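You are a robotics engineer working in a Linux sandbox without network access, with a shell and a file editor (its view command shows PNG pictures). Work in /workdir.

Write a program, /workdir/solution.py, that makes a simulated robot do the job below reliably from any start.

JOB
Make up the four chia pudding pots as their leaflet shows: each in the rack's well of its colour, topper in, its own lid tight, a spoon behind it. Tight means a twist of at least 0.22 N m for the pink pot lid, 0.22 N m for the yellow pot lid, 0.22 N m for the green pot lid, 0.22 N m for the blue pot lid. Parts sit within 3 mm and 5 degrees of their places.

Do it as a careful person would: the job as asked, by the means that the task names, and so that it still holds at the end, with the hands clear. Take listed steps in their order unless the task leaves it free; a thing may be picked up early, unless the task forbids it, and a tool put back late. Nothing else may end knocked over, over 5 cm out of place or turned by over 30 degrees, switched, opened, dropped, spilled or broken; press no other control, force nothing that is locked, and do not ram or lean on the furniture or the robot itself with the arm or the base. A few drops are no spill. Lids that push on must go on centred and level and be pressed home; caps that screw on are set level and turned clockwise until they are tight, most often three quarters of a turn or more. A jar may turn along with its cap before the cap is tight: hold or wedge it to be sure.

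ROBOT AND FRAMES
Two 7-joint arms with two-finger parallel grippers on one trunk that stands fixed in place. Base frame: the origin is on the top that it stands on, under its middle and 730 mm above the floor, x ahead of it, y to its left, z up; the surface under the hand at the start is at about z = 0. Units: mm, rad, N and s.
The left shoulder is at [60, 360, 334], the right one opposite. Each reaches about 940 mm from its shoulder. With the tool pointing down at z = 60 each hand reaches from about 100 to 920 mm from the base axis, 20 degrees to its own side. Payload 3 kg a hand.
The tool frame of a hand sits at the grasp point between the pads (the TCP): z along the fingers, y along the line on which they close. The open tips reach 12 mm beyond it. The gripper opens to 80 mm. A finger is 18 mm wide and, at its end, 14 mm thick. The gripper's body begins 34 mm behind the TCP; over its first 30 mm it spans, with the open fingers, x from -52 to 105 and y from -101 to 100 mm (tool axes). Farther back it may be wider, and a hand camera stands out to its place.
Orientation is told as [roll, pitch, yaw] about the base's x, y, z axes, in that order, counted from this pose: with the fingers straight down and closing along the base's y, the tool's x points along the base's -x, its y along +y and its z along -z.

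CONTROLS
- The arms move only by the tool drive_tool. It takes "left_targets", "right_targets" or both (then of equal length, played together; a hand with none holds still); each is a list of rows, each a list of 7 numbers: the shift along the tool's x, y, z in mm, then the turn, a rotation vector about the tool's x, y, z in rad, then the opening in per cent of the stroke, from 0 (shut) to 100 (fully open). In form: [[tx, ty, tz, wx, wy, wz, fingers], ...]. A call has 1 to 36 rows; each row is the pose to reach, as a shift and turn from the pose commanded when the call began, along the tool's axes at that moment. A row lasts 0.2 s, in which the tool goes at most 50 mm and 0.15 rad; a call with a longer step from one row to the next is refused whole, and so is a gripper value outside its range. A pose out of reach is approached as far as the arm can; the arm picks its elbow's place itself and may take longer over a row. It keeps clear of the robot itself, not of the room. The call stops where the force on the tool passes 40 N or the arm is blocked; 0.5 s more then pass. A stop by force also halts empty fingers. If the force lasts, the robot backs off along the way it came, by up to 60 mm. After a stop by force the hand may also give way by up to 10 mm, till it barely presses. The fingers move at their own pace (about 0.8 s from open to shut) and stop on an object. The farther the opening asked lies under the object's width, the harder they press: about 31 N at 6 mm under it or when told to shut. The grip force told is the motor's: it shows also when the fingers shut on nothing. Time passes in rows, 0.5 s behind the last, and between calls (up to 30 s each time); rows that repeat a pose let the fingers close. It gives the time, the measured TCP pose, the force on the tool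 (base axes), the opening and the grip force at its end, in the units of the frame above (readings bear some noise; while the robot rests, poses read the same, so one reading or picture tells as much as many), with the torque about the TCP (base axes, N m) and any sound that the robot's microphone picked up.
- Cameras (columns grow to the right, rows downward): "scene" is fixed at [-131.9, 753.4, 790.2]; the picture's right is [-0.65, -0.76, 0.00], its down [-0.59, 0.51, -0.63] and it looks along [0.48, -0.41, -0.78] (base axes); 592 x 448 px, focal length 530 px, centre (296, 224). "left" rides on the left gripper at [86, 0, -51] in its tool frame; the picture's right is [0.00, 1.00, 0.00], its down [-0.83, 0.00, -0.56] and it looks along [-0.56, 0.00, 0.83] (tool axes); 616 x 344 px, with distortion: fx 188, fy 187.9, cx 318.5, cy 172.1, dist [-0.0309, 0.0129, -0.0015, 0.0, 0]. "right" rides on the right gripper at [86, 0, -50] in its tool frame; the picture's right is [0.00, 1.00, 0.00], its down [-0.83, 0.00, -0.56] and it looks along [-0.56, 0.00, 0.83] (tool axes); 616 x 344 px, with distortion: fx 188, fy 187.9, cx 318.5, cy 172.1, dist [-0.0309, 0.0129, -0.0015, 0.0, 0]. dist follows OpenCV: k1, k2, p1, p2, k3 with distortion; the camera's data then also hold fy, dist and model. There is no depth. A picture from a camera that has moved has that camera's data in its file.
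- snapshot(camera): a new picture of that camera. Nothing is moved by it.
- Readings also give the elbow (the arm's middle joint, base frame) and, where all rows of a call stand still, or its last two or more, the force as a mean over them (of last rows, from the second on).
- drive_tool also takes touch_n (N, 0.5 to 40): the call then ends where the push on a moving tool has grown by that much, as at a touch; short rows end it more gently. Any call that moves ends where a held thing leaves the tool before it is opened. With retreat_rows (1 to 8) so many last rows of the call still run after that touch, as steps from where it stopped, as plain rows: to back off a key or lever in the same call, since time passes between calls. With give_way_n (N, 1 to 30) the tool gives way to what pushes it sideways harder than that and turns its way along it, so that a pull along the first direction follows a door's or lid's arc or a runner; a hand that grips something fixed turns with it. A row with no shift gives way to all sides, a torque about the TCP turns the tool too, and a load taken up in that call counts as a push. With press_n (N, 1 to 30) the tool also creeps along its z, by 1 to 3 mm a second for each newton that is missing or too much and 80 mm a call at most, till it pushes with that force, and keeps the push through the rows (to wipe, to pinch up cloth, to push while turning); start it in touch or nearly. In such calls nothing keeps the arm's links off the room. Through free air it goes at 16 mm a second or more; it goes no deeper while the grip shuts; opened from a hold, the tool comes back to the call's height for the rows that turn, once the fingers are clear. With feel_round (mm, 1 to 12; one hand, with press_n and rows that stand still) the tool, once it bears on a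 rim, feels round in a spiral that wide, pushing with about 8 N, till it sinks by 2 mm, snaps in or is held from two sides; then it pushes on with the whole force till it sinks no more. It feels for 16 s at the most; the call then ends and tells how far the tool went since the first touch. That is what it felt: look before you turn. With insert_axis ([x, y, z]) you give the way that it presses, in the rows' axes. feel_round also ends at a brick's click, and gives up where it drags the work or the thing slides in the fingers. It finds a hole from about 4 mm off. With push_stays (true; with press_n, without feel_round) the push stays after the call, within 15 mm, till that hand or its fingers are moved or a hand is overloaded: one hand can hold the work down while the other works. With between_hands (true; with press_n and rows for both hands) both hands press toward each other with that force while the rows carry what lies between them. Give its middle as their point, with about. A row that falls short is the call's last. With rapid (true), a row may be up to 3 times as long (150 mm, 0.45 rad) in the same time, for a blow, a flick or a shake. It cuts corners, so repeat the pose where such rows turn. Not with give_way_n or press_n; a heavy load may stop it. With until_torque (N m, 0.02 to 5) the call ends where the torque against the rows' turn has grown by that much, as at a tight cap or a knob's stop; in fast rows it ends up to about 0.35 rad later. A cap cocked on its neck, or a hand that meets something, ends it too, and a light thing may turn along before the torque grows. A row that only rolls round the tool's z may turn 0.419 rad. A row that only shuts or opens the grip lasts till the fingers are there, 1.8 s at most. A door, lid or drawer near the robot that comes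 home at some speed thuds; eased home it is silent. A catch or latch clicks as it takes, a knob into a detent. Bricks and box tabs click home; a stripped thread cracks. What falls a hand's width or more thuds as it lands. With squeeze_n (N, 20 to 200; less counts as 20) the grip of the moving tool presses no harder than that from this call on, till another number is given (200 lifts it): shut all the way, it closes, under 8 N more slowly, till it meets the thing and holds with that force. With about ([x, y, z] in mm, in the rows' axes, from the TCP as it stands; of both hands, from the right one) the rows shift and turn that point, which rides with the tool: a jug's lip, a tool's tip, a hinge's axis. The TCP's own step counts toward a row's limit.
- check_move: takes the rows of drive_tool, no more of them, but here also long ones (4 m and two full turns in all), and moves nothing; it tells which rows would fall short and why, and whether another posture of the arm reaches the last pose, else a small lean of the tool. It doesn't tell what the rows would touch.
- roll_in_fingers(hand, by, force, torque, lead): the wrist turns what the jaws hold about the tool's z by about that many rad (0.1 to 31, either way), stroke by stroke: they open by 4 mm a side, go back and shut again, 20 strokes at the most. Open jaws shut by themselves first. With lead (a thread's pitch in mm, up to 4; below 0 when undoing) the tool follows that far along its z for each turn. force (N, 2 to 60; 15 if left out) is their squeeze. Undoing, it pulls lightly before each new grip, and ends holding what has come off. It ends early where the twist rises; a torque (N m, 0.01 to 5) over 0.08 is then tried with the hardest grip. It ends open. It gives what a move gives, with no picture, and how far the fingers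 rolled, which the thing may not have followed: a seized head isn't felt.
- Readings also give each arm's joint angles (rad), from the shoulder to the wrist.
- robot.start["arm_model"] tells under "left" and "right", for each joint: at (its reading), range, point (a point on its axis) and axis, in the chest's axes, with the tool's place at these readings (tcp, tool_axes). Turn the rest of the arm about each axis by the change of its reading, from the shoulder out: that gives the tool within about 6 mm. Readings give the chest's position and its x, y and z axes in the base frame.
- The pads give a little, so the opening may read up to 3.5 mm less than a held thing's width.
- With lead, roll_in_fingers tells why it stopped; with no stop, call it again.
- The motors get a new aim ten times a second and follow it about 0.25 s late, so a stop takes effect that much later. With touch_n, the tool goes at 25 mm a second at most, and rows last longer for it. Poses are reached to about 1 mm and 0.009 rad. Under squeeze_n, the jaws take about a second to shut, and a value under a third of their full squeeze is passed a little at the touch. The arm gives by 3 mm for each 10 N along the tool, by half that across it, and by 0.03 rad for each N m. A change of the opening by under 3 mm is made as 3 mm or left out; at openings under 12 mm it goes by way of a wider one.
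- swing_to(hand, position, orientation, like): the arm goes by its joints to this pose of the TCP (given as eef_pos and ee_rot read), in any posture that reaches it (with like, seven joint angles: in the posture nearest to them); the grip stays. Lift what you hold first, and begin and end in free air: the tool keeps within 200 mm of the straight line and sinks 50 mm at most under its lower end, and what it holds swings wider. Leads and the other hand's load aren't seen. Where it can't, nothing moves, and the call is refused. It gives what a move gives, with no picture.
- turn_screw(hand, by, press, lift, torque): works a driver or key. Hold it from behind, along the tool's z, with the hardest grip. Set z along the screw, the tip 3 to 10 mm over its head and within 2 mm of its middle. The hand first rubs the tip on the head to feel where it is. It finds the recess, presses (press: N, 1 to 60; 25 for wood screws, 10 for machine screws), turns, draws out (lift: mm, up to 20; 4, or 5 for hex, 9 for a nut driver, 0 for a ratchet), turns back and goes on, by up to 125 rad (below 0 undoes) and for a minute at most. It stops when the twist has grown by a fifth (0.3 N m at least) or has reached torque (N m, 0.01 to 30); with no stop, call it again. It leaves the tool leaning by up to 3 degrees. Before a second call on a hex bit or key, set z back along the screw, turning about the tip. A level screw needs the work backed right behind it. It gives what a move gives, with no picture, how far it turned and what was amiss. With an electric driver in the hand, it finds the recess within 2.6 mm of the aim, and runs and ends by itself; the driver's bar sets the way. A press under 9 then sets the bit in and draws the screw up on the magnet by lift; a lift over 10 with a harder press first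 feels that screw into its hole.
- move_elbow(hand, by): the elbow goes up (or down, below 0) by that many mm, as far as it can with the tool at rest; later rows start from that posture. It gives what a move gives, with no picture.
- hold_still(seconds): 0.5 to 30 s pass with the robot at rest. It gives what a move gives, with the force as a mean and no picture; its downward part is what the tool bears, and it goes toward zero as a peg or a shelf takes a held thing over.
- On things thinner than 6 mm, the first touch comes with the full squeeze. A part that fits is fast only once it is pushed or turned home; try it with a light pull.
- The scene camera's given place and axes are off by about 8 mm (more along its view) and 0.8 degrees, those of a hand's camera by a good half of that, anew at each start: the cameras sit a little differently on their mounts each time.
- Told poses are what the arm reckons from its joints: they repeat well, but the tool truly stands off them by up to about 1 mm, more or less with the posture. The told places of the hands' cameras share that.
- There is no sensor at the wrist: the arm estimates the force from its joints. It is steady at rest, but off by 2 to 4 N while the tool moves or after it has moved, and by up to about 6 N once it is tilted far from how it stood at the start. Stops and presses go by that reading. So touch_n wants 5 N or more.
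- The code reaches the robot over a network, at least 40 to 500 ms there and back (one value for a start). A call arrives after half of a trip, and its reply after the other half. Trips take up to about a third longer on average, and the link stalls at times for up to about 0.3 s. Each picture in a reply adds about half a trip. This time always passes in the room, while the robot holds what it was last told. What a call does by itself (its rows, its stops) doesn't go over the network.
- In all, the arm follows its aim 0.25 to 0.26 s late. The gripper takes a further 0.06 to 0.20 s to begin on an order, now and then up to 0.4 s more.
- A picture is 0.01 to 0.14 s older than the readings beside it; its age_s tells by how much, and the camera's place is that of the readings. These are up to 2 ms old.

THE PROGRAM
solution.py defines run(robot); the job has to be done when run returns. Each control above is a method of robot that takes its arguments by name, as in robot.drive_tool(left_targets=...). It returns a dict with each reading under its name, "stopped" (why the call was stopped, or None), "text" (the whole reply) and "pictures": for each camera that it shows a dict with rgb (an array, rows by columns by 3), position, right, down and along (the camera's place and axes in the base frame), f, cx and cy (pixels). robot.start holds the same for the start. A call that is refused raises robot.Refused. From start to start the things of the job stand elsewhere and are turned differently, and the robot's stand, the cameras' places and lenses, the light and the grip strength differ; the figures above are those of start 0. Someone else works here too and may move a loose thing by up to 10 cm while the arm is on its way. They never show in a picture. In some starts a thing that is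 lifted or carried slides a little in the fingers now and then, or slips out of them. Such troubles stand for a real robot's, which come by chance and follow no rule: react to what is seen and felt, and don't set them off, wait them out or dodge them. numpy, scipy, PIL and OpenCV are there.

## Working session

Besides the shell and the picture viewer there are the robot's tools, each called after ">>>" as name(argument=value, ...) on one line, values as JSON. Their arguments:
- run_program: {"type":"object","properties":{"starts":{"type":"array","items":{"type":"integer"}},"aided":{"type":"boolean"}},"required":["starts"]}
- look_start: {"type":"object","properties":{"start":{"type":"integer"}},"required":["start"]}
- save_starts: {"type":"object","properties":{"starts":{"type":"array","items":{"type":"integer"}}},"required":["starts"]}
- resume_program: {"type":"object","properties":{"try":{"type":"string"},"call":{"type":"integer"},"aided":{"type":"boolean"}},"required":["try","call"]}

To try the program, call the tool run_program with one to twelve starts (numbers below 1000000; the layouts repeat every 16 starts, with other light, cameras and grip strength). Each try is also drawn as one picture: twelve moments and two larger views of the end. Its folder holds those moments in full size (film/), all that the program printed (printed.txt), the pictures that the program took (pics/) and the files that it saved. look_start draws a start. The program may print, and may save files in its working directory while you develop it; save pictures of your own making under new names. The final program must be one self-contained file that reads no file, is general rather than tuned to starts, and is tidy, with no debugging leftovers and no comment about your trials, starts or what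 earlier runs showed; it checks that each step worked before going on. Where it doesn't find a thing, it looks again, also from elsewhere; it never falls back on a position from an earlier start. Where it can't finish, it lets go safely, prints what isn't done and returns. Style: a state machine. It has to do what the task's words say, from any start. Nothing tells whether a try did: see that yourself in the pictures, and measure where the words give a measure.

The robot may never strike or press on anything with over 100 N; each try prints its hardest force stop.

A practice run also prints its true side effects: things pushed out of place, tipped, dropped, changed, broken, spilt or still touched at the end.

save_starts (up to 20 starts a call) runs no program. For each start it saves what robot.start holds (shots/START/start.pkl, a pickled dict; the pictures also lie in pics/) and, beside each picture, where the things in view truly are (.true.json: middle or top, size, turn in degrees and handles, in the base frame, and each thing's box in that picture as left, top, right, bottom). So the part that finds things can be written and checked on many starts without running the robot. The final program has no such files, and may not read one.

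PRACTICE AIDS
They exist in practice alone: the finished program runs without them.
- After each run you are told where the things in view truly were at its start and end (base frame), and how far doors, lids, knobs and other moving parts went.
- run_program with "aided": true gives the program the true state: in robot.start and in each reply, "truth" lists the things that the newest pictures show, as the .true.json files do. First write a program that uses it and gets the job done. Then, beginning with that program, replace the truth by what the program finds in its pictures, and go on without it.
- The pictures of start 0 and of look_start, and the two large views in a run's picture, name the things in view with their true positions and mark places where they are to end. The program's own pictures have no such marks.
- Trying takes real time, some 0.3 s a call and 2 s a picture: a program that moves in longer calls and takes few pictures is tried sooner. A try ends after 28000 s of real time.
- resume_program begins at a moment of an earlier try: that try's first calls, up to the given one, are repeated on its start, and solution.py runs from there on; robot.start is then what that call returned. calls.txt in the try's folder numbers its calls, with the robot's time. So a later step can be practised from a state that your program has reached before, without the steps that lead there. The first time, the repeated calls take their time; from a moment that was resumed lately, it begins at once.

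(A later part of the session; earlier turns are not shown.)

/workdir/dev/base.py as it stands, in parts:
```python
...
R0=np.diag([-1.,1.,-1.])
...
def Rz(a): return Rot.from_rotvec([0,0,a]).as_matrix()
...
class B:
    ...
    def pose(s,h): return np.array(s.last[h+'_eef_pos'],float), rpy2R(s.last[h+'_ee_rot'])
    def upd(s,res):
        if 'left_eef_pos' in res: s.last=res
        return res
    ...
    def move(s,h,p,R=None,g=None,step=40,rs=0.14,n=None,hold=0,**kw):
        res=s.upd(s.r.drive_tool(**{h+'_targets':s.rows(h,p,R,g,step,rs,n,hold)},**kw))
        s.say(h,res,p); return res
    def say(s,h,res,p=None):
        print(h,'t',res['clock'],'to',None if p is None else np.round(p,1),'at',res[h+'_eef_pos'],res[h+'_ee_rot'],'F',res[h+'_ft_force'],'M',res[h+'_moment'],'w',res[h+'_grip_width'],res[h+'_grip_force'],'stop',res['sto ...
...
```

View /workdir/runs/006_start0/film.png

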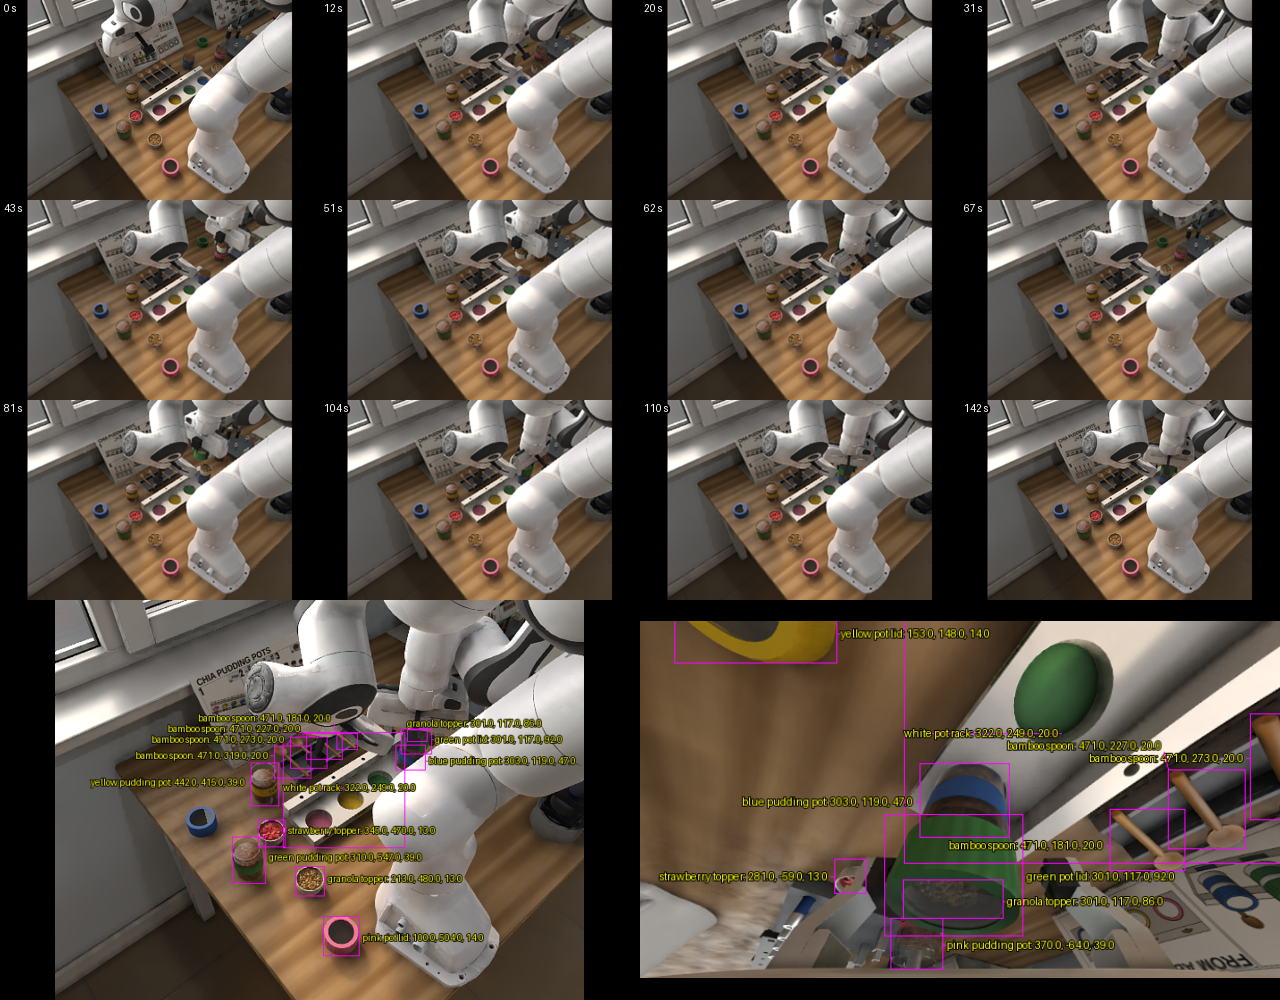

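```bash
cd /workdir; cat >> dev/base.py <<'E'
def extra(r):
    L=r['text'].split('\n'); i=[k for k,l in enumerate(L) if l.startswith('chest axes')]
    if i and L[i[0]+1:]: print('   >>',L[i[0]+1:], {k:r[k] for k in r if not k.startswith(('left_','right_','chest','stopped','right joints','left joints')) and k not in ('text','stopped','clock','pictures','truth')})
def tr(b,at=(308,121),r=None):
    r=r or b.r.snapshot(camera='right')
    print('   TRUTH',[(t['name'],t['centre'],t['yaw'],t['tilt']) for t in r['truth'] if np.hypot(t['centre'][0]-at[0],t['centre'][1]-at[1])<20 or 'rack' in t['name']])
E
cat dev/base.py - > solution.py <<'E'
def run(robot):
    b=B(robot)
    h='right'; b.g[h]=0
    r=b.upd(robot.drive_tool(right_targets=[[0,0,0,0,0,0,0]]*3,press_n=10,feel_round=3)); b.say(h,r); extra(r); tr(b,r=r)
    for s in range(4):
        p,R=b.pose(h)
        r=b.upd(robot.drive_tool(right_targets=[[0,0,0,0,0,0,90]])); b.g[h]=90
        b.move(h,[308,121.3,p[2]+.5],Rz(1.2)@R0,rs=.3)
        r=b.upd(robot.drive_tool(right_targets=[[0,0,0,0,0,0,0]])); b.g[h]=0; b.say(h,r); tr(b,r=r)
        for k in range(4):
            r=b.upd(robot.drive_tool(right_targets=[[0,0,0,0,0,0,0]]*3+[[0,0,0,0,0,.05*i,0] for i in range(1,10)]+[[0,0,0,0,0,.45,0]]*3,press_n=25,until_torque=.6)); b.say(h,r); extra(r); tr(b,r=r)
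E
```

```text
(no output)
```

>>> resume_program(try="runs/005_start0", call=57, aided=true)

```text
start 0: the program ran to its end; ended at 188 s after 29 calls; force stops 0; side effects: cp pot3 is still touched; cp lid2 is still touched; picture: runs/007_start0/film.png
truly, at the start (base frame, mm): white pot rack middle [323.0, 250.0, 20.0], turned -90.0 degrees; pink pudding pot middle [370.0, -64.0, 39.0], turned -104.0 degrees; bamboo spoon middle [471.0, 319.0, 20.0], turned 90.0 degrees; yellow pudding pot middle [442.0, 415.0, 39.0], turned -78.0 degrees; granola topper middle [213.0, 480.0, 13.0], turned -117.0 degrees; bamboo spoon middle [471.0, 273.0, 20.0], turned 90.0 degrees; green pudding pot middle [310.0, 547.0, 39.0], turned 106.0 degrees; strawberry topper middle [345.0, 470.0, 13.0], turned -93.0 degrees; bamboo spoon middle [471.0, 227.0, 20.0], turned 90.0 degrees; blue pudding pot middle [429.0, 97.0, 39.0], turned -107.0 degrees; granola topper middle [323.0, 11.0, 13.0], turned -89.0 degrees; bamboo spoon middle [471.0, 181.0, 20.0], turned 90.0 degrees; pink pot lid middle [100.0, 504.0, 14.0], turned -139.0 degrees; green pot lid middle [506.0, -87.0, 14.0], turned 72.0 degrees; blue pot lid middle [460.0, 560.0, 14.0], turned -71.0 degrees; grey spoon comb middle [455.0, 250.0, 10.0], turned -90.0 degrees
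truly, at the end (base frame, mm): white pot rack middle [326.0, 249.0, 20.0], turned -90.0 degrees; pink pudding pot middle [370.0, -64.0, 39.0], turned -104.0 degrees; strawberry topper middle [281.0, -59.0, 13.0], turned 85.0 degrees; bamboo spoon middle [471.0, 319.0, 20.0], turned 90.0 degrees; yellow pudding pot middle [442.0, 415.0, 39.0], turned -78.0 degrees; granola topper middle [213.0, 480.0, 13.0], turned -117.0 degrees; bamboo spoon middle [471.0, 273.0, 20.0], turned 90.0 degrees; green pudding pot middle [310.0, 547.0, 39.0], turned 106.0 degrees; strawberry topper middle [345.0, 470.0, 13.0], turned -93.0 degrees; bamboo spoon middle [471.0, 227.0, 20.0], turned 90.0 degrees; blue pudding pot middle [312.0, 120.0, 45.0], turned 153.0 degrees; granola topper middle [312.0, 119.0, 84.0], turned 85.0 degrees; bamboo spoon middle [471.0, 181.0, 20.0], turned 90.0 degrees; pink pot lid middle [100.0, 504.0, 14.0], turned -139.0 degrees; yellow pot lid middle [153.0, 148.0, 14.0], turned -113.0 degrees; green pot lid middle [313.0, 119.0, 89.0], turned 115.0 degrees
.079, 2.243, -0.084, 0.457, 1.765] []
   TRUTH [('white pot rack', [325.0, 251.0, 20.0], -90.0, 0), ('blue pudding pot', [311.0, 122.0, 45.0], -109.0, 0), ('granola topper', [312.0, 121.0, 84.0], -176.0, 0), ('green pot lid', [312.0, 121.0, 88.0], 122.0, 0)]
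right t 168.9 to [308.  121.3  74.6] at [310.9, 116.6, 68.1] [0.005, -0.003, 1.202] F [3.2, 0.0, 13.9] M [0.1, -0.15, 0.17] w 72.5 0.0 stop None q [0.621, 0.489, 0.428, 2.238, -0.415, 0.487, 0.171] []
right t 170.9 to None at [309.2, 117.2, 68.1] [0.003, -0.004, 1.206] F [-0.6, 1.6, 13.5] M [0.1, -0.08, 0.23] w 53.2 30.8 stop None q [0.625, 0.487, 0.426, 2.239, -0.419, 0.487, 0.175] []
   TRUTH [('white pot rack', [325.0, 250.0, 20.0], -90.0, 0), ('blue pudding pot', [311.0, 121.0, 45.0], -105.0, 0), ('granola topper', [311.0, 121.0, 84.0], -172.0, 0), ('green pot lid', [311.0, 121.0, 89.0], -143.0, 0)]
right t 174.9 to None at [308.5, 119.2, 68.2] [0.002, -0.002, 0.763] F [-2.5, -0.2, 25.2] M [0.15, -0.27, 0.21] w 53.2 30.7 stop None q [0.724, 0.471, 0.337, 2.239, -0.332, 0.475, 0.562] []
   TRUTH [('white pot rack', [325.0, 250.0, 20.0], -90.0, 0), ('blue pudding pot', [311.0, 122.0, 45.0], -130.0, 0), ('granola topper', [311.0, 121.0, 84.0], 162.0, 0), ('green pot lid', [311.0, 122.0, 89.0], -168.0, 0)]
right t 178.7 to None at [308.0, 120.1, 68.2] [0.002, -0.002, 0.311] F [-4.5, 0.2, 26.4] M [0.06, -0.1, 0.2] w 53.2 30.6 stop None q [0.824, 0.459, 0.248, 2.241, -0.243, 0.464, 0.953] []
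   TRUTH [('white pot rack', [325.0, 250.0, 20.0], -90.0, 0), ('blue pudding pot', [312.0, 121.0, 45.0], -156.0, 0), ('granola topper', [312.0, 121.0, 84.0], 136.0, 0), ('green pot lid', [312.0, 121.0, 89.0], 166.0, 0)]
right t 182.7 to None at [308.0, 120.9, 68.1] [0.004, 0.0, -0.14] F [-3.2, 3.9, 26.1] M [0.12, -0.15, 0.13] w 53.2 31.0 stop None q [0.923, 0.45, 0.155, 2.243, -0.152, 0.456, 1.342] []
   TRUTH [('white pot rack', [325.0, 250.0, 20.0], -90.0, 0), ('blue pudding pot', [312.0, 120.0, 45.0], 178.0, 0), ('granola topper', [312.0, 120.0, 84.0], 111.0, 0), ('green pot lid', [312.0, 120.0, 89.0], 140.0, 0)]
right t 187.4 to None at [309.5, 121.3, 68.2] [0.004, 0.004, -0.586] F [-2.2, 6.1, 24.4] M [-0.06, -0.21, 0.27] w 53.2 31.1 stop None q [1.018, 0.447, 0.068, 2.241, -0.059, 0.452, 1.719] []
   TRUTH [('white pot rack', [326.0, 249.0, 20.0], -90.0, 0), ('blue pudding pot', [312.0, 120.0, 45.0], 153.0, 0), ('granola topper', [312.0, 119.0, 84.0], 85.0, 0), ('green pot lid', [313.0, 119.0, 89.0], 115.0, 0)]
```

```bash
cd /workdir; cat runs/007_start0/printed.txt | sed 's/ q \[.*//' | cut -c1-330
```

```text
right t 99.7 to None at [304.6, 121.0, 100.7] [-0.007, -0.026, -0.016] F [-0.2, -1.7, 0.0] M [0.37, -0.07, -0.03] w 58.7 30.5 stop stopped in row 3 (right hand): it sank and bears again, or is held from two sides; the commanded pose is now the measured one
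   >> ['stopped in row 3 (right hand): it sank and bears again, or is held from two sides; the commanded pose is now the measured one'] {'the right tool went since the first touch': [-3.6, 0.1, -14.8]}
   TRUTH [('white pot rack', [323.0, 250.0, 20.0], -90.0, 0), ('blue pudding pot', [307.0, 121.0, 45.0], -107.0, 0), ('granola topper', [307.0, 121.0, 84.0], -176.0, 0), ('green pot lid', [306.0, 121.0, 96.0], 72.0, 2)]
right t 103.0 to [308.  121.3 101.2] at [308.7, 121.6, 102.1] [0.0, 0.005, 1.202] F [0.2, -1.6, -0.2] M [0.17, 0.05, 0.04] w 71.5 0.0 stop None
right t 105.0 to None at [308.7, 121.8, 102.2] [-0.002, 0.003, 1.197] F [-0.3, -0.1, -1.0] M [0.06, -0.03, 0.14] w 58.4 30.2 stop None
   TRUTH [('white pot rack', [323.0, 250.0, 20.0], -90.0, 0), ('blue pudding pot', [308.0, 121.0, 45.0], -107.0, 0), ('granola topper', [308.0, 120.0, 84.0], -174.0, 0), ('green pot lid', [308.0, 121.0, 91.0], 72.0, 0)]
right t 109.0 to None at [309.4, 123.2, 101.3] [-0.01, -0.01, 0.752] F [-3.0, -6.2, 25.3] M [-0.04, -0.36, 0.21] w 58.4 30.8 stop None
   TRUTH [('white pot rack', [323.0, 250.0, 20.0], -90.0, 0), ('blue pudding pot', [308.0, 122.0, 45.0], -109.0, 0), ('granola topper', [309.0, 121.0, 84.0], -176.0, 0), ('green pot lid', [309.0, 122.0, 91.0], 47.0, 0)]
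right t 112.9 to None at [309.7, 122.8, 100.9] [-0.012, -0.009, 0.302] F [-1.1, -7.8, 24.3] M [-0.17, -0.16, -0.02] w 58.4 30.5 stop None
   TRUTH [('white pot rack', [323.0, 250.0, 20.0], -90.0, 0), ('blue pudding pot', [308.0, 122.0, 45.0], -109.0, 0), ('granola topper', [308.0, 122.0, 84.0], -176.0, 0), ('green pot lid', [309.0, 122.0, 91.0], 21.0, 0)]
right t 116.8 to None at [309.8, 122.6, 100.6] [-0.012, -0.007, -0.155] F [-2.6, -8.6, 24.5] M [-0.35, -0.02, 0.14] w 58.4 31.0 stop None
   TRUTH [('white pot rack', [323.0, 251.0, 20.0], -90.0, 0), ('blue pudding pot', [309.0, 123.0, 45.0], -109.0, 0), ('granola topper', [309.0, 122.0, 84.0], -176.0, 0), ('green pot lid', [309.0, 123.0, 90.0], -5.0, 0)]
right t 120.7 to None at [309.4, 122.4, 100.3] [-0.011, -0.005, -0.604] F [-0.4, -8.9, 25.4] M [-0.21, 0.59, 0.02] w 58.4 31.1 stop None
   TRUTH [('white pot rack', [323.0, 251.0, 20.0], -90.0, 0), ('blue pudding pot', [308.0, 123.0, 45.0], -109.0, 0), ('granola topper', [308.0, 122.0, 84.0], -177.0, 0), ('green pot lid', [308.0, 123.0, 90.0], -31.0, 0)]
right t 125.2 to [308.  121.3 100.8] at [306.4, 120.2, 90.3] [-0.002, -0.011, 1.21] F [0.5, -1.5, -0.4] M [0.16, 0.01, 0.04] w 72.4 0.1 stop None
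right t 127.2 to None at [307.1, 120.4, 90.2] [0.0, -0.011, 1.203] F [0.8, -1.5, -0.9] M [0.11, 0.03, 0.07] w 57.8 31.1 stop None
   TRUTH [('white pot rack', [323.0, 251.0, 20.0], -90.0, 0), ('blue pudding pot', [308.0, 123.0, 45.0], -109.0, 0), ('granola topper', [308.0, 122.0, 84.0], -177.0, 0), ('green pot lid', [308.0, 123.0, 90.0], -31.0, 0)]
right t 131.2 to None at [307.6, 122.2, 89.6] [0.002, -0.019, 0.752] F [-4.5, -9.8, 24.6] M [0.07, -0.14, 0.15] w 57.8 31.1 stop None
   TRUTH [('white pot rack', [323.0, 252.0, 20.0], -90.0, 0), ('blue pudding pot', [309.0, 123.0, 45.0], -109.0, 0), ('granola topper', [309.0, 123.0, 84.0], -177.0, 0), ('green pot lid', [309.0, 124.0, 90.0], -57.0, 0)]
right t 135.0 to None at [307.7, 122.7, 89.1] [0.009, -0.019, 0.3] F [-3.7, -5.5, 26.3] M [-0.15, -0.14, 0.09] w 57.8 31.0 stop None
   TRUTH [('white pot rack', [324.0, 252.0, 20.0], -90.0, 0), ('blue pudding pot', [309.0, 123.0, 45.0], -109.0, 0), ('granola topper', [310.0, 123.0, 84.0], -177.0, 0), ('green pot lid', [309.0, 123.0, 89.0], -83.0, 0)]
right t 138.9 to None at [307.5, 123.5, 88.7] [0.01, -0.01, -0.145] F [-2.0, -3.6, 25.4] M [-0.17, -0.08, 0.03] w 57.8 31.0 stop None
   TRUTH [('white pot rack', [324.0, 252.0, 20.0], -90.0, 0), ('blue pudding pot', [309.0, 123.0, 45.0], -109.0, 0), ('granola topper', [310.0, 123.0, 84.0], -177.0, 0), ('green pot lid', [310.0, 123.0, 89.0], -109.0, 0)]
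right t 142.9 to None at [308.3, 124.4, 88.1] [0.014, 0.0, -0.595] F [-1.4, -1.4, 26.2] M [-0.35, 0.32, 0.03] w 57.8 31.1 stop None
   TRUTH [('white pot rack', [324.0, 252.0, 20.0], -90.0, 0), ('blue pudding pot', [310.0, 123.0, 45.0], -109.0, 0), ('granola topper', [310.0, 123.0, 84.0], -177.0, 0), ('green pot lid', [310.0, 123.0, 89.0], -135.0, 0)]
right t 147.1 to [308.  121.3  88.6] at [306.8, 117.3, 76.2] [0.002, 0.001, 1.204] F [0.1, -0.5, 0.1] M [0.11, 0.24, -0.07] w 71.8 0.1 stop None
right t 149.1 to None at [307.4, 118.0, 76.2] [0.002, 0.002, 1.197] F [-0.3, -0.8, 0.0] M [0.14, 0.14, -0.03] w 58.7 31.6 stop None
   TRUTH [('white pot rack', [324.0, 252.0, 20.0], -90.0, 0), ('blue pudding pot', [309.0, 123.0, 45.0], -109.0, 0), ('granola topper', [310.0, 123.0, 84.0], -177.0, 0), ('green pot lid', [309.0, 123.0, 89.0], -135.0, 0)]
right t 153.0 to None at [306.2, 120.1, 75.6] [0.003, -0.011, 0.751] F [-5.7, -4.1, 25.0] M [0.34, -0.1, 0.11] w 58.7 31.1 stop None
   TRUTH [('white pot rack', [324.0, 252.0, 20.0], -90.0, 0), ('blue pudding pot', [310.0, 124.0, 45.0], -110.0, 0), ('granola topper', [311.0, 124.0, 84.0], -177.0, 0), ('green pot lid', [310.0, 124.0, 89.0], -160.0, 0)]
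right t 156.9 to None at [305.5, 122.0, 75.0] [0.007, -0.01, 0.3] F [-10.5, -2.3, 24.9] M [0.15, -0.36, 0.09] w 58.7 31.1 stop None
   TRUTH [('white pot rack', [324.0, 252.0, 20.0], -90.0, 0), ('blue pudding pot', [311.0, 124.0, 45.0], -109.0, 0), ('granola topper', [311.0, 124.0, 84.0], -177.0, 0), ('green pot lid', [311.0, 124.0, 88.0], 174.0, 0)]
right t 160.9 to None at [305.8, 123.4, 74.6] [0.016, -0.009, -0.148] F [-8.4, 2.4, 25.6] M [0.33, -0.36, 0.03] w 58.5 30.8 stop None
   TRUTH [('white pot rack', [325.0, 252.0, 20.0], -90.0, 0), ('blue pudding pot', [311.0, 123.0, 45.0], -109.0, 1), ('granola topper', [312.0, 122.0, 84.0], -177.0, 1), ('green pot lid', [311.0, 122.0, 88.0], 148.0, 1)]
right t 164.8 to None at [307.2, 124.4, 74.1] [0.01, -0.004, -0.604] F [-4.3, 6.6, 24.6] M [-0.21, -0.14, 0.11] w 58.5 30.7 stop None
   TRUTH [('white pot rack', [325.0, 251.0, 20.0], -90.0, 0), ('blue pudding pot', [311.0, 122.0, 45.0], -109.0, 0), ('granola topper', [312.0, 121.0, 84.0], -176.0, 0), ('green pot lid', [312.0, 121.0, 88.0], 122.0, 0)]
right t 168.9 to [308.  121.3  74.6] at [310.9, 116.6, 68.1] [0.005, -0.003, 1.202] F [3.2, 0.0, 13.9] M [0.1, -0.15, 0.17] w 72.5 0.0 stop None
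right t 170.9 to None at [309.2, 117.2, 68.1] [0.003, -0.004, 1.206] F [-0.6, 1.6, 13.5] M [0.1, -0.08, 0.23] w 53.2 30.8 stop None
   TRUTH [('white pot rack', [325.0, 250.0, 20.0], -90.0, 0), ('blue pudding pot', [311.0, 121.0, 45.0], -105.0, 0), ('granola topper', [311.0, 121.0, 84.0], -172.0, 0), ('green pot lid', [311.0, 121.0, 89.0], -143.0, 0)]
right t 174.9 to None at [308.5, 119.2, 68.2] [0.002, -0.002, 0.763] F [-2.5, -0.2, 25.2] M [0.15, -0.27, 0.21] w 53.2 30.7 stop None
   TRUTH [('white pot rack', [325.0, 250.0, 20.0], -90.0, 0), ('blue pudding pot', [311.0, 122.0, 45.0], -130.0, 0), ('granola topper', [311.0, 121.0, 84.0], 162.0, 0), ('green pot lid', [311.0, 122.0, 89.0], -168.0, 0)]
right t 178.7 to None at [308.0, 120.1, 68.2] [0.002, -0.002, 0.311] F [-4.5, 0.2, 26.4] M [0.06, -0.1, 0.2] w 53.2 30.6 stop None
   TRUTH [('white pot rack', [325.0, 250.0, 20.0], -90.0, 0), ('blue pudding pot', [312.0, 121.0, 45.0], -156.0, 0), ('granola topper', [312.0, 121.0, 84.0], 136.0, 0), ('green pot lid', [312.0, 121.0, 89.0], 166.0, 0)]
right t 182.7 to None at [308.0, 120.9, 68.1] [0.004, 0.0, -0.14] F [-3.2, 3.9, 26.1] M [0.12, -0.15, 0.13] w 53.2 31.0 stop None
   TRUTH [('white pot rack', [325.0, 250.0, 20.0], -90.0, 0), ('blue pudding pot', [312.0, 120.0, 45.0], 178.0, 0), ('granola topper', [312.0, 120.0, 84.0], 111.0, 0), ('green pot lid', [312.0, 120.0, 89.0], 140.0, 0)]
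right t 187.4 to None at [309.5, 121.3, 68.2] [0.004, 0.004, -0.586] F [-2.2, 6.1, 24.4] M [-0.06, -0.21, 0.27] w 53.2 31.1 stop None
   TRUTH [('white pot rack', [326.0, 249.0, 20.0], -90.0, 0), ('blue pudding pot', [312.0, 120.0, 45.0], 153.0, 0), ('granola topper', [312.0, 119.0, 84.0], 85.0, 0), ('green pot lid', [313.0, 119.0, 89.0], 115.0, 0)]
```

```bash
cd /workdir; cat dev/base.py - > solution.py <<'E'
def run(robot):
    b=B(robot)
    h='right'; b.g[h]=0
    def D(rows,tag='',**kw):
        r=b.upd(robot.drive_tool(right_targets=rows,**kw)); print(tag,end=' '); b.say(h,r); extra(r); return r
    Z=[0,0,0,0,0,0]
    r=D([Z+[0]]*3,'feel',press_n=10,feel_round=3); tr(b,r=r)
    r=D([Z+[0]]*10,'press',press_n=15); tr(b,r=r)
    r=b.upd(robot.hold_still(seconds=1)); b.say(h,r)
    r=D([Z+[0]],'noop')
    r=D([Z+[90]],'open')
    r=D([Z+[90]],'noop')
    for s in range(4):
        b.g[h]=90
        b.move(h,[308,121.3,97],Rz(1.2)@R0,rs=.3)
        b.move(h,[308,121.3,97],Rz(1.2)@R0,rs=.3)
        r=D([Z+[0]],'shut'); b.g[h]=0; tr(b,r=r)
        for k in range(4):
            r=D([Z+[0]]*3+[[0,0,0,0,0,.05*i,0] for i in range(1,10)],'turn',press_n=25); tr(b,r=r)
        r=D([[0,0,-8,0,0,0,0]],'unload')
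        r=D([Z+[90]],'open')
E
```

```text
(no output)
```

>>> resume_program(try="runs/005_start0", call=57, aided=true)

```text
start 0: the program ran to its end; ended at 194 s after 42 calls; force stops 0; side effects: none; picture: runs/008_start0/film.png
truly, at the start (base frame, mm): white pot rack middle [323.0, 250.0, 20.0], turned -90.0 degrees; pink pudding pot middle [370.0, -64.0, 39.0], turned -104.0 degrees; bamboo spoon middle [471.0, 319.0, 20.0], turned 90.0 degrees; yellow pudding pot middle [442.0, 415.0, 39.0], turned -78.0 degrees; granola topper middle [213.0, 480.0, 13.0], turned -117.0 degrees; bamboo spoon middle [471.0, 273.0, 20.0], turned 90.0 degrees; green pudding pot middle [310.0, 547.0, 39.0], turned 106.0 degrees; strawberry topper middle [345.0, 470.0, 13.0], turned -93.0 degrees; bamboo spoon middle [471.0, 227.0, 20.0], turned 90.0 degrees; blue pudding pot middle [429.0, 97.0, 39.0], turned -107.0 degrees; granola topper middle [323.0, 11.0, 13.0], turned -89.0 degrees; bamboo spoon middle [471.0, 181.0, 20.0], turned 90.0 degrees; pink pot lid middle [100.0, 504.0, 14.0], turned -139.0 degrees; green pot lid middle [506.0, -87.0, 14.0], turned 72.0 degrees; blue pot lid middle [460.0, 560.0, 14.0], turned -71.0 degrees; grey spoon comb middle [455.0, 250.0, 10.0], turned -90.0 degrees
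truly, at the end (base frame, mm): white pot rack middle [324.0, 252.0, 20.0], turned -90.0 degrees; pink pudding pot middle [370.0, -64.0, 39.0], turned -104.0 degrees; strawberry topper middle [281.0, -59.0, 13.0], turned 85.0 degrees; bamboo spoon middle [471.0, 319.0, 20.0], turned 90.0 degrees; yellow pudding pot middle [442.0, 415.0, 39.0], turned -78.0 degrees; granola topper middle [213.0, 480.0, 13.0], turned -117.0 degrees; bamboo spoon middle [471.0, 273.0, 20.0], turned 90.0 degrees; green pudding pot middle [310.0, 547.0, 39.0], turned 106.0 degrees; strawberry topper middle [345.0, 470.0, 13.0], turned -93.0 degrees; bamboo spoon middle [471.0, 227.0, 20.0], turned 90.0 degrees; blue pudding pot middle [309.0, 123.0, 45.0], turned -108.0 degrees; granola topper middle [309.0, 122.0, 84.0], turned -176.0 degrees; bamboo spoon middle [471.0, 181.0, 20.0], turned 90.0 degrees; pink pot lid middle [100.0, 504.0, 14.0], turned -139.0 degrees; yellow pot lid middle [153.0, 148.0, 14.0], turned -113.0 degrees; green pot lid middle [309.0, 123.0, 87.0], turned 28.0 degrees
, 0.447, 2.239, -0.337, 0.545, 0.129] []
shut right t 177.5 to None at [308.1, 120.9, 96.7] [0.005, -0.003, 1.197] F [-1.5, -0.9, -0.3] M [0.06, 0.06, -0.15] w 58.2 30.7 stop None q [0.623, 0.419, 0.447, 2.244, -0.339, 0.538, 0.131] []
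   TRUTH [('white pot rack', [324.0, 252.0, 20.0], -90.0, 0), ('blue pudding pot', [309.0, 122.0, 45.0], -107.0, 0), ('granola topper', [309.0, 123.0, 84.0], -175.0, 0), ('green pot lid', [309.0, 122.0, 88.0], 131.0, 0)]
turn right t 180.8 to None at [308.5, 122.8, 96.2] [0.002, -0.012, 0.748] F [-4.9, -5.2, 25.0] M [0.17, -0.12, 0.09] w 58.2 30.8 stop None q [0.724, 0.405, 0.351, 2.246, -0.281, 0.517, 0.543] []
   TRUTH [('white pot rack', [324.0, 252.0, 20.0], -90.0, 0), ('blue pudding pot', [309.0, 124.0, 45.0], -108.0, 0), ('granola topper', [310.0, 124.0, 84.0], -175.0, 0), ('green pot lid', [310.0, 124.0, 88.0], 105.0, 0)]
turn right t 184.2 to None at [308.4, 123.2, 95.8] [0.005, -0.011, 0.297] F [-4.3, -6.9, 26.2] M [0.0, -0.15, 0.09] w 58.2 31.0 stop None q [0.82, 0.394, 0.262, 2.248, -0.213, 0.51, 0.951] []
   TRUTH [('white pot rack', [324.0, 252.0, 20.0], -90.0, 0), ('blue pudding pot', [310.0, 124.0, 45.0], -108.0, 0), ('granola topper', [310.0, 124.0, 84.0], -175.0, 0), ('green pot lid', [310.0, 124.0, 87.0], 79.0, 0)]
turn right t 187.4 to None at [308.6, 124.0, 95.4] [0.003, -0.003, -0.154] F [-3.6, -6.4, 26.1] M [0.03, 0.02, 0.15] w 58.2 30.6 stop None q [0.911, 0.391, 0.176, 2.243, -0.141, 0.513, 1.349] []
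   TRUTH [('white pot rack', [324.0, 252.0, 20.0], -90.0, 0), ('blue pudding pot', [310.0, 124.0, 45.0], -108.0, 0), ('granola topper', [310.0, 124.0, 84.0], -176.0, 0), ('green pot lid', [310.0, 124.0, 87.0], 53.0, 0)]
turn right t 190.7 to None at [308.7, 124.3, 95.1] [0.007, -0.003, -0.602] F [-2.0, -2.5, 25.0] M [-0.24, 0.04, 0.13] w 58.2 30.7 stop None q [1.004, 0.386, 0.087, 2.244, -0.077, 0.506, 1.754] []
   TRUTH [('white pot rack', [324.0, 252.0, 20.0], -90.0, 0), ('blue pudding pot', [310.0, 124.0, 45.0], -108.0, 0), ('granola topper', [310.0, 124.0, 84.0], -176.0, 0), ('green pot lid', [310.0, 124.0, 87.0], 28.0, 0)]
unload right t 191.8 to None at [308.6, 123.4, 95.5] [0.012, 0.0, -0.602] F [-0.6, 1.5, 9.3] M [0.12, 0.0, 0.13] w 58.2 30.9 stop None q [1.0, 0.384, 0.089, 2.251, -0.073, 0.497, 1.749] []
open right t 193.8 to None at [308.4, 123.6, 95.3] [0.007, -0.004, -0.601] F [-0.6, -1.3, -0.2] M [0.18, -0.06, 0.16] w 72.2 0.1 stop None q [1.004, 0.384, 0.089, 2.248, -0.077, 0.504, 1.752] []
```

```bash
cd /workdir; cat runs/008_start0/printed.txt | sed 's/ q \[.*//; s/white pot //; s/ pudding pot//; s/granola //; s/green pot //; s/to None//' | cut -c1-260
```

```text
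feel right t 99.7  at [304.6, 121.0, 100.7] [-0.007, -0.026, -0.016] F [-0.2, -1.7, 0.0] M [0.37, -0.07, -0.03] w 58.7 30.5 stop stopped in row 3 (right hand): it sank and bears again, or is held from two sides; the commanded pose is now the measured one
   >> ['stopped in row 3 (right hand): it sank and bears again, or is held from two sides; the commanded pose is now the measured one'] {'the right tool went since the first touch': [-3.6, 0.1, -14.8]}
   TRUTH [('rack', [323.0, 250.0, 20.0], -90.0, 0), ('blue', [307.0, 121.0, 45.0], -107.0, 0), ('topper', [307.0, 121.0, 84.0], -176.0, 0), ('lid', [306.0, 121.0, 96.0], 72.0, 2)]
press right t 102.7  at [306.7, 121.8, 95.9] [-0.001, -0.028, -0.017] F [1.1, -4.7, 12.9] M [0.23, -0.08, 0.01] w 58.7 30.4 stop None
   TRUTH [('rack', [323.0, 250.0, 20.0], -90.0, 0), ('blue', [308.0, 122.0, 45.0], -106.0, 0), ('topper', [307.0, 122.0, 84.0], -176.0, 0), ('lid', [307.0, 122.0, 91.0], 72.0, 0)]
right t 104.6  at [306.6, 121.9, 95.9] [-0.001, -0.028, -0.017] F [1.1, -4.5, 12.7] M [0.27, -0.07, 0.01] w 58.7 30.6 stop None
noop right t 105.7  at [306.6, 122.0, 95.9] [-0.001, -0.028, -0.017] F [0.9, -4.2, 12.7] M [0.27, -0.06, 0.01] w 58.7 30.9 stop None
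open right t 107.4  at [306.4, 121.8, 95.8] [-0.002, -0.026, -0.018] F [-0.6, -2.7, -0.5] M [0.34, -0.08, 0.0] w 71.5 0.1 stop None
noop right t 108.5  at [306.5, 121.8, 95.9] [-0.002, -0.026, -0.018] F [-0.5, -2.9, -0.4] M [0.35, -0.07, 0.0] w 71.5 0.0 stop None
right t 110.5 to [308.  121.3  97. ] at [307.2, 120.4, 90.8] [-0.003, 0.005, 1.203] F [-0.1, -1.3, -0.6] M [0.09, 0.02, 0.01] w 71.5 0.1 stop None
right t 111.6 to [308.  121.3  97. ] at [306.9, 121.8, 97.1] [-0.003, 0.003, 1.201] F [-0.6, -1.1, -0.7] M [0.01, -0.03, -0.17] w 71.5 0.1 stop None
shut right t 113.4  at [307.4, 121.6, 97.1] [0.005, 0.002, 1.201] F [0.1, -1.1, 0.5] M [0.0, -0.01, -0.17] w 58.7 31.2 stop None
   TRUTH [('rack', [323.0, 250.0, 20.0], -90.0, 0), ('blue', [307.0, 121.0, 45.0], -106.0, 0), ('topper', [307.0, 121.0, 84.0], -176.0, 0), ('lid', [307.0, 121.0, 91.0], 72.0, 0)]
turn right t 116.7  at [308.1, 123.0, 96.3] [-0.002, -0.01, 0.754] F [-4.7, -6.7, 23.1] M [0.15, -0.21, 0.11] w 58.7 30.7 stop None
   TRUTH [('rack', [323.0, 250.0, 20.0], -90.0, 0), ('blue', [308.0, 122.0, 45.0], -107.0, 0), ('topper', [308.0, 122.0, 84.0], -176.0, 0), ('lid', [308.0, 123.0, 91.0], 46.0, 0)]
turn right t 120.0  at [308.5, 122.7, 96.0] [0.002, -0.012, 0.304] F [-4.1, -4.4, 26.1] M [-0.17, -0.1, 0.06] w 58.5 30.6 stop None
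   TRUTH [('rack', [323.0, 251.0, 20.0], -90.0, 0), ('blue', [308.0, 122.0, 45.0], -107.0, 0), ('topper', [308.0, 122.0, 84.0], -176.0, 0), ('lid', [308.0, 122.0, 91.0], 21.0, 0)]
turn right t 123.2  at [309.0, 122.4, 95.5] [0.002, -0.007, -0.15] F [-2.7, -4.1, 26.5] M [-0.38, -0.02, 0.16] w 58.5 30.9 stop None
   TRUTH [('rack', [323.0, 251.0, 20.0], -90.0, 0), ('blue', [308.0, 122.0, 45.0], -107.0, 0), ('topper', [308.0, 122.0, 84.0], -176.0, 0), ('lid', [308.0, 122.0, 90.0], -5.0, 0)]
turn right t 126.5  at [309.0, 122.7, 95.3] [0.0, -0.005, -0.602] F [-3.3, -7.9, 24.6] M [-0.12, 0.18, 0.07] w 58.5 30.7 stop None
   TRUTH [('rack', [323.0, 251.0, 20.0], -90.0, 0), ('blue', [309.0, 123.0, 45.0], -107.0, 0), ('topper', [308.0, 123.0, 84.0], -177.0, 0), ('lid', [309.0, 123.0, 90.0], -31.0, 0)]
unload right t 127.6  at [308.6, 121.9, 95.5] [0.005, -0.003, -0.602] F [1.9, 0.2, 6.5] M [0.14, 0.02, 0.03] w 58.5 30.4 stop None
open right t 129.4  at [308.6, 121.6, 95.2] [0.003, -0.003, -0.604] F [1.4, -1.1, -0.5] M [0.11, 0.05, 0.04] w 71.4 0.1 stop None
right t 131.7 to [308.  121.3  97. ] at [306.7, 120.9, 93.6] [0.005, 0.002, 1.206] F [0.1, -0.9, -0.6] M [0.18, -0.04, 0.04] w 71.5 0.0 stop None
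right t 132.8 to [308.  121.3  97. ] at [308.3, 122.0, 97.4] [0.005, 0.0, 1.199] F [-0.9, 0.0, -0.7] M [0.0, -0.11, 0.06] w 71.5 0.1 stop None
shut right t 134.6  at [308.4, 121.8, 97.1] [-0.002, 0.004, 1.197] F [-1.6, 0.1, -0.3] M [-0.04, -0.18, 0.1] w 58.7 30.1 stop None
   TRUTH [('rack', [323.0, 251.0, 20.0], -90.0, 0), ('blue', [308.0, 122.0, 45.0], -105.0, 0), ('topper', [309.0, 122.0, 84.0], -174.0, 0), ('lid', [308.0, 121.0, 90.0], -23.0, 0)]
turn right t 137.9  at [309.0, 122.9, 96.2] [-0.002, -0.014, 0.745] F [-2.5, -7.7, 24.7] M [0.29, 0.02, -0.02] w 58.7 31.0 stop None
   TRUTH [('rack', [323.0, 251.0, 20.0], -90.0, 0), ('blue', [308.0, 122.0, 45.0], -106.0, 0), ('topper', [309.0, 123.0, 84.0], -175.0, 0), ('lid', [308.0, 123.0, 90.0], -49.0, 0)]
turn right t 141.2  at [308.8, 122.8, 95.7] [0.002, -0.01, 0.295] F [-1.9, -5.0, 21.8] M [0.06, -0.08, 0.01] w 58.7 31.0 stop None
   TRUTH [('rack', [323.0, 251.0, 20.0], -90.0, 0), ('blue', [308.0, 123.0, 45.0], -106.0, 0), ('topper', [309.0, 123.0, 84.0], -175.0, 0), ('lid', [308.0, 123.0, 90.0], -75.0, 0)]
turn right t 144.5  at [309.0, 122.7, 95.2] [0.002, -0.007, -0.148] F [-2.7, -5.6, 24.7] M [0.04, 0.0, 0.16] w 58.7 31.1 stop None
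   TRUTH [('rack', [323.0, 251.0, 20.0], -90.0, 0), ('blue', [309.0, 123.0, 45.0], -106.0, 0), ('topper', [309.0, 123.0, 84.0], -175.0, 0), ('lid', [309.0, 123.0, 89.0], -101.0, 0)]
turn right t 147.8  at [309.0, 122.7, 94.5] [0.005, -0.002, -0.598] F [-2.6, -5.7, 25.0] M [-0.08, 0.11, 0.11] w 58.7 31.1 stop None
   TRUTH [('rack', [323.0, 251.0, 20.0], -90.0, 0), ('blue', [309.0, 123.0, 45.0], -107.0, 0), ('topper', [309.0, 123.0, 84.0], -175.0, 0), ('lid', [309.0, 123.0, 89.0], -126.0, 0)]
unload right t 148.9  at [309.0, 122.6, 94.6] [0.003, -0.002, -0.606] F [0.0, -1.0, 6.6] M [0.21, -0.04, 0.07] w 58.7 30.6 stop None
open right t 150.7  at [309.0, 122.4, 94.3] [0.005, -0.002, -0.606] F [0.1, -0.2, 0.1] M [0.12, 0.05, 0.06] w 71.5 0.1 stop None
right t 152.9 to [308.  121.3  97. ] at [306.9, 120.1, 93.6] [0.001, 0.005, 1.205] F [-0.3, -0.9, -0.9] M [0.18, 0.05, -0.12] w 71.5 0.0 stop None
right t 154.0 to [308.  121.3  97. ] at [308.0, 121.4, 97.0] [-0.002, -0.002, 1.195] F [0.0, -1.1, -0.6] M [0.17, 0.03, -0.08] w 71.5 0.1 stop None
shut right t 156.1  at [308.2, 121.8, 97.6] [-0.002, -0.002, 1.195] F [-0.1, -0.9, -0.5] M [0.13, -0.02, -0.08] w 58.2 30.9 stop None
   TRUTH [('rack', [323.0, 251.0, 20.0], -90.0, 0), ('blue', [308.0, 122.0, 45.0], -106.0, 0), ('topper', [309.0, 123.0, 84.0], -174.0, 0), ('lid', [308.0, 122.0, 89.0], -126.0, 0)]
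turn right t 159.5  at [309.0, 123.4, 97.1] [-0.002, -0.009, 0.749] F [-4.8, -6.4, 23.8] M [0.33, -0.09, 0.03] w 58.2 30.7 stop None
   TRUTH [('rack', [323.0, 251.0, 20.0], -90.0, 0), ('blue', [309.0, 123.0, 45.0], -107.0, 1), ('topper', [310.0, 124.0, 84.0], -174.0, 1), ('lid', [309.0, 124.0, 89.0], -152.0, 1)]
turn right t 162.8  at [308.8, 123.0, 96.6] [0.002, -0.012, 0.3] F [-4.1, -4.1, 24.5] M [-0.24, -0.19, 0.11] w 58.1 31.1 stop None
   TRUTH [('rack', [323.0, 251.0, 20.0], -90.0, 0), ('blue', [309.0, 123.0, 45.0], -107.0, 0), ('topper', [310.0, 124.0, 84.0], -175.0, 0), ('lid', [309.0, 123.0, 88.0], -177.0, 0)]
turn right t 166.0  at [309.0, 123.3, 96.4] [-0.002, -0.007, -0.154] F [-5.2, -6.2, 23.2] M [-0.28, -0.18, 0.16] w 58.1 30.7 stop None
   TRUTH [('rack', [323.0, 251.0, 20.0], -90.0, 0), ('blue', [309.0, 123.0, 45.0], -107.0, 0), ('topper', [310.0, 124.0, 84.0], -175.0, 0), ('lid', [309.0, 123.0, 88.0], 157.0, 0)]
turn right t 169.4  at [308.9, 123.6, 96.1] [0.0, -0.005, -0.6] F [-4.2, -4.3, 22.4] M [-0.12, 0.29, 0.21] w 58.1 31.0 stop None
   TRUTH [('rack', [324.0, 252.0, 20.0], -90.0, 0), ('blue', [309.0, 123.0, 45.0], -107.0, 0), ('topper', [310.0, 124.0, 84.0], -175.0, 0), ('lid', [309.0, 123.0, 88.0], 131.0, 0)]
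unload right t 170.6  at [308.8, 123.0, 96.2] [0.004, -0.003, -0.602] F [-1.0, 1.3, 6.9] M [0.06, 0.18, 0.2] w 58.1 30.7 stop None
open right t 172.3  at [308.7, 122.6, 96.0] [0.0, -0.005, -0.604] F [-1.0, -0.9, -1.0] M [0.13, 0.1, 0.16] w 72.1 0.2 stop None
right t 174.6 to [308.  121.3  97. ] at [307.6, 120.4, 93.7] [0.005, 0.0, 1.206] F [-1.0, -0.5, 0.1] M [0.16, 0.0, -0.01] w 72.1 0.1 stop None
right t 175.7 to [308.  121.3  97. ] at [308.4, 121.1, 96.8] [0.005, 0.0, 1.197] F [-0.8, -0.1, -0.8] M [0.09, -0.05, -0.12] w 72.1 0.1 stop None
shut right t 177.5  at [308.1, 120.9, 96.7] [0.005, -0.003, 1.197] F [-1.5, -0.9, -0.3] M [0.06, 0.06, -0.15] w 58.2 30.7 stop None
   TRUTH [('rack', [324.0, 252.0, 20.0], -90.0, 0), ('blue', [309.0, 122.0, 45.0], -107.0, 0), ('topper', [309.0, 123.0, 84.0], -175.0, 0), ('lid', [309.0, 122.0, 88.0], 131.0, 0)]
turn right t 180.8  at [308.5, 122.8, 96.2] [0.002, -0.012, 0.748] F [-4.9, -5.2, 25.0] M [0.17, -0.12, 0.09] w 58.2 30.8 stop None
   TRUTH [('rack', [324.0, 252.0, 20.0], -90.0, 0), ('blue', [309.0, 124.0, 45.0], -108.0, 0), ('topper', [310.0, 124.0, 84.0], -175.0, 0), ('lid', [310.0, 124.0, 88.0], 105.0, 0)]
turn right t 184.2  at [308.4, 123.2, 95.8] [0.005, -0.011, 0.297] F [-4.3, -6.9, 26.2] M [0.0, -0.15, 0.09] w 58.2 31.0 stop None
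   TRUTH [('rack', [324.0, 252.0, 20.0], -90.0, 0), ('blue', [310.0, 124.0, 45.0], -108.0, 0), ('topper', [310.0, 124.0, 84.0], -175.0, 0), ('lid', [310.0, 124.0, 87.0], 79.0, 0)]
turn right t 187.4  at [308.6, 124.0, 95.4] [0.003, -0.003, -0.154] F [-3.6, -6.4, 26.1] M [0.03, 0.02, 0.15] w 58.2 30.6 stop None
   TRUTH [('rack', [324.0, 252.0, 20.0], -90.0, 0), ('blue', [310.0, 124.0, 45.0], -108.0, 0), ('topper', [310.0, 124.0, 84.0], -176.0, 0), ('lid', [310.0, 124.0, 87.0], 53.0, 0)]
turn right t 190.7  at [308.7, 124.3, 95.1] [0.007, -0.003, -0.602] F [-2.0, -2.5, 25.0] M [-0.24, 0.04, 0.13] w 58.2 30.7 stop None
   TRUTH [('rack', [324.0, 252.0, 20.0], -90.0, 0), ('blue', [310.0, 124.0, 45.0], -108.0, 0), ('topper', [310.0, 124.0, 84.0], -176.0, 0), ('lid', [310.0, 124.0, 87.0], 28.0, 0)]
unload right t 191.8  at [308.6, 123.4, 95.5] [0.012, 0.0, -0.602] F [-0.6, 1.5, 9.3] M [0.12, 0.0, 0.13] w 58.2 30.9 stop None
open right t 193.8  at [308.4, 123.6, 95.3] [0.007, -0.004, -0.601] F [-0.6, -1.3, -0.2] M [0.18, -0.06, 0.16] w 72.2 0.1 stop None
```

```bash
cd /workdir; cat dev/base.py - > solution.py <<'E'
def run(robot):
    b=B(robot)
    h='right'; b.g[h]=0
    def D(rows,tag='',**kw):
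        r=b.upd(robot.drive_tool(right_targets=rows,**kw)); print(tag,end=' '); b.say(h,r); extra(r); return r
    Z=[0,0,0,0,0,0]
    for s,F in enumerate([25,25,10,30]):
        b.g[h]=90
        b.move(h,[309.3,123,96],Rz(1.2)@R0,rs=.3)
        b.move(h,[309.3,123,94],Rz(1.2)@R0,rs=.3)
        r=D([Z+[0]],'shut'); b.g[h]=0; tr(b,r=r)
        r=D([Z+[0]]*8,'press',press_n=F)
        for k in range(8):
            r=D([[0,0,0,0,0,.045*i,0] for i in range(1,6)],'turn',press_n=F); tr(b,r=r)
        r=D([[0,0,-F/2.6,0,0,0,0]],'unload')
        r=D([Z+[90]],'open'); tr(b,r=r)
E
```

```text
(no output)
```

>>> resume_program(try="runs/008_start0", call=42, aided=true)

```text
start 0: the program crashed; ended at 98 s after 15 calls; force stops 1, the hardest at 40 N; side effects: none; picture: runs/009_start0/film.png
truly, at the start (base frame, mm): white pot rack middle [323.0, 250.0, 20.0], turned -90.0 degrees; pink pudding pot middle [370.0, -64.0, 39.0], turned -104.0 degrees; bamboo spoon middle [471.0, 319.0, 20.0], turned 90.0 degrees; yellow pudding pot middle [442.0, 415.0, 39.0], turned -78.0 degrees; granola topper middle [213.0, 480.0, 13.0], turned -117.0 degrees; bamboo spoon middle [471.0, 273.0, 20.0], turned 90.0 degrees; green pudding pot middle [310.0, 547.0, 39.0], turned 106.0 degrees; strawberry topper middle [345.0, 470.0, 13.0], turned -93.0 degrees; bamboo spoon middle [471.0, 227.0, 20.0], turned 90.0 degrees; blue pudding pot middle [429.0, 97.0, 39.0], turned -107.0 degrees; granola topper middle [323.0, 11.0, 13.0], turned -89.0 degrees; bamboo spoon middle [471.0, 181.0, 20.0], turned 90.0 degrees; pink pot lid middle [100.0, 504.0, 14.0], turned -139.0 degrees; green pot lid middle [506.0, -87.0, 14.0], turned 72.0 degrees; blue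 pot lid middle [460.0, 560.0, 14.0], turned -71.0 degrees; grey spoon comb middle [455.0, 250.0, 10.0], turned -90.0 degrees
truly, at the end (base frame, mm): white pot rack middle [332.0, 255.0, 20.0], turned -89.0 degrees; pink pudding pot middle [370.0, -64.0, 39.0], turned -104.0 degrees; strawberry topper middle [281.0, -59.0, 13.0], turned 85.0 degrees; bamboo spoon middle [471.0, 319.0, 20.0], turned 90.0 degrees; yellow pudding pot middle [442.0, 415.0, 39.0], turned -78.0 degrees; granola topper middle [213.0, 480.0, 13.0], turned -117.0 degrees; bamboo spoon middle [471.0, 273.0, 20.0], turned 90.0 degrees; green pudding pot middle [310.0, 547.0, 39.0], turned 106.0 degrees; strawberry topper middle [345.0, 470.0, 13.0], turned -93.0 degrees; bamboo spoon middle [471.0, 227.0, 20.0], turned 90.0 degrees; blue pudding pot middle [318.0, 126.0, 45.0], turned -118.0 degrees; granola topper middle [318.0, 126.0, 84.0], turned 168.0 degrees; bamboo spoon middle [471.0, 181.0, 20.0], turned 90.0 degrees; pink pot lid middle [100.0, 504.0, 14.0], turned -139.0 degrees; green pot lid middle [506.0, -87.0, 14.0], turned 72.0 degrees; blue pot lid middle [460.0, 560.0, 14.0], turned -71.0 degrees
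0], 170.0, 17)]
turn right t 92.6 to None at [313.3, 125.5, 118.8] [0.021, -0.012, -0.377] F [6.1, -4.4, 23.7] M [0.13, -0.13, 0.02] w 0.0 16.8 stop None q [0.923, 0.339, 0.161, 2.246, -0.124, 0.541, 1.557] []
   >> ['stops so far: 1, the hardest at 40 N'] {'stops so far': '1, the hardest at 40 N'}
   TRUTH [('white pot rack', [332.0, 255.0, 20.0], -89.0, 0), ('blue pudding pot', [310.0, 129.0, 50.0], -117.0, 16), ('granola topper', [299.0, 134.0, 87.0], 168.0, 16)]
turn right t 94.5 to None at [314.1, 125.7, 118.4] [0.019, -0.007, -0.597] F [6.0, -3.8, 24.8] M [0.0, -0.2, 0.04] w 0.0 17.5 stop None q [0.963, 0.339, 0.122, 2.243, -0.096, 0.546, 1.758] []
   >> ['stops so far: 1, the hardest at 40 N'] {'stops so far': '1, the hardest at 40 N'}
   TRUTH [('white pot rack', [332.0, 255.0, 20.0], -89.0, 0), ('blue pudding pot', [310.0, 129.0, 50.0], -118.0, 16), ('granola topper', [300.0, 133.0, 87.0], 168.0, 16)]
unload right t 95.6 to None at [310.8, 124.3, 119.6] [0.012, -0.004, -0.597] F [2.4, -1.0, 9.5] M [0.31, -0.04, -0.02] w 0.0 17.5 stop None q [0.962, 0.333, 0.127, 2.248, -0.089, 0.553, 1.754] []
   >> ['stops so far: 1, the hardest at 40 N'] {'stops so far': '1, the hardest at 40 N'}
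open right t 97.9 to None at [310.7, 124.2, 119.2] [0.012, -0.004, -0.597] F [0.8, -0.7, 0.2] M [0.22, 0.1, -0.02] w 72.4 0.1 stop None q [0.962, 0.333, 0.127, 2.25, -0.089, 0.552, 1.754] []
   >> ['stops so far: 1, the hardest at 40 N'] {'stops so far': '1, the hardest at 40 N'}
   TRUTH [('white pot rack', [332.0, 255.0, 20.0], -89.0, 0), ('blue pudding pot', [318.0, 126.0, 45.0], -118.0, 0), ('granola topper', [318.0, 126.0, 84.0], 168.0, 0)]
Traceback (most recent call last):
  File "solution.py", line 46, in run
    b.move(h,[309.3,123,96],Rz(1.2)@R0,rs=.3)
    ~~~~~~^^^^^^^^^^^^^^^^^^^^^^^^^^^^^^^^^^^
  File "solution.py", line 26, in move
    res=s.upd(s.r.drive_tool(**{h+'_targets':s.rows(h,p,R,g,step,rs,n,hold)},**kw))
              ~~~~~~~~~~~~~~^^^^^^^^^^^^^^^^^^^^^^^^^^^^^^^^^^^^^^^^^^^^^^^^^^^^^^
Refused: row 1 steps farther than a row can; nothing moved
```

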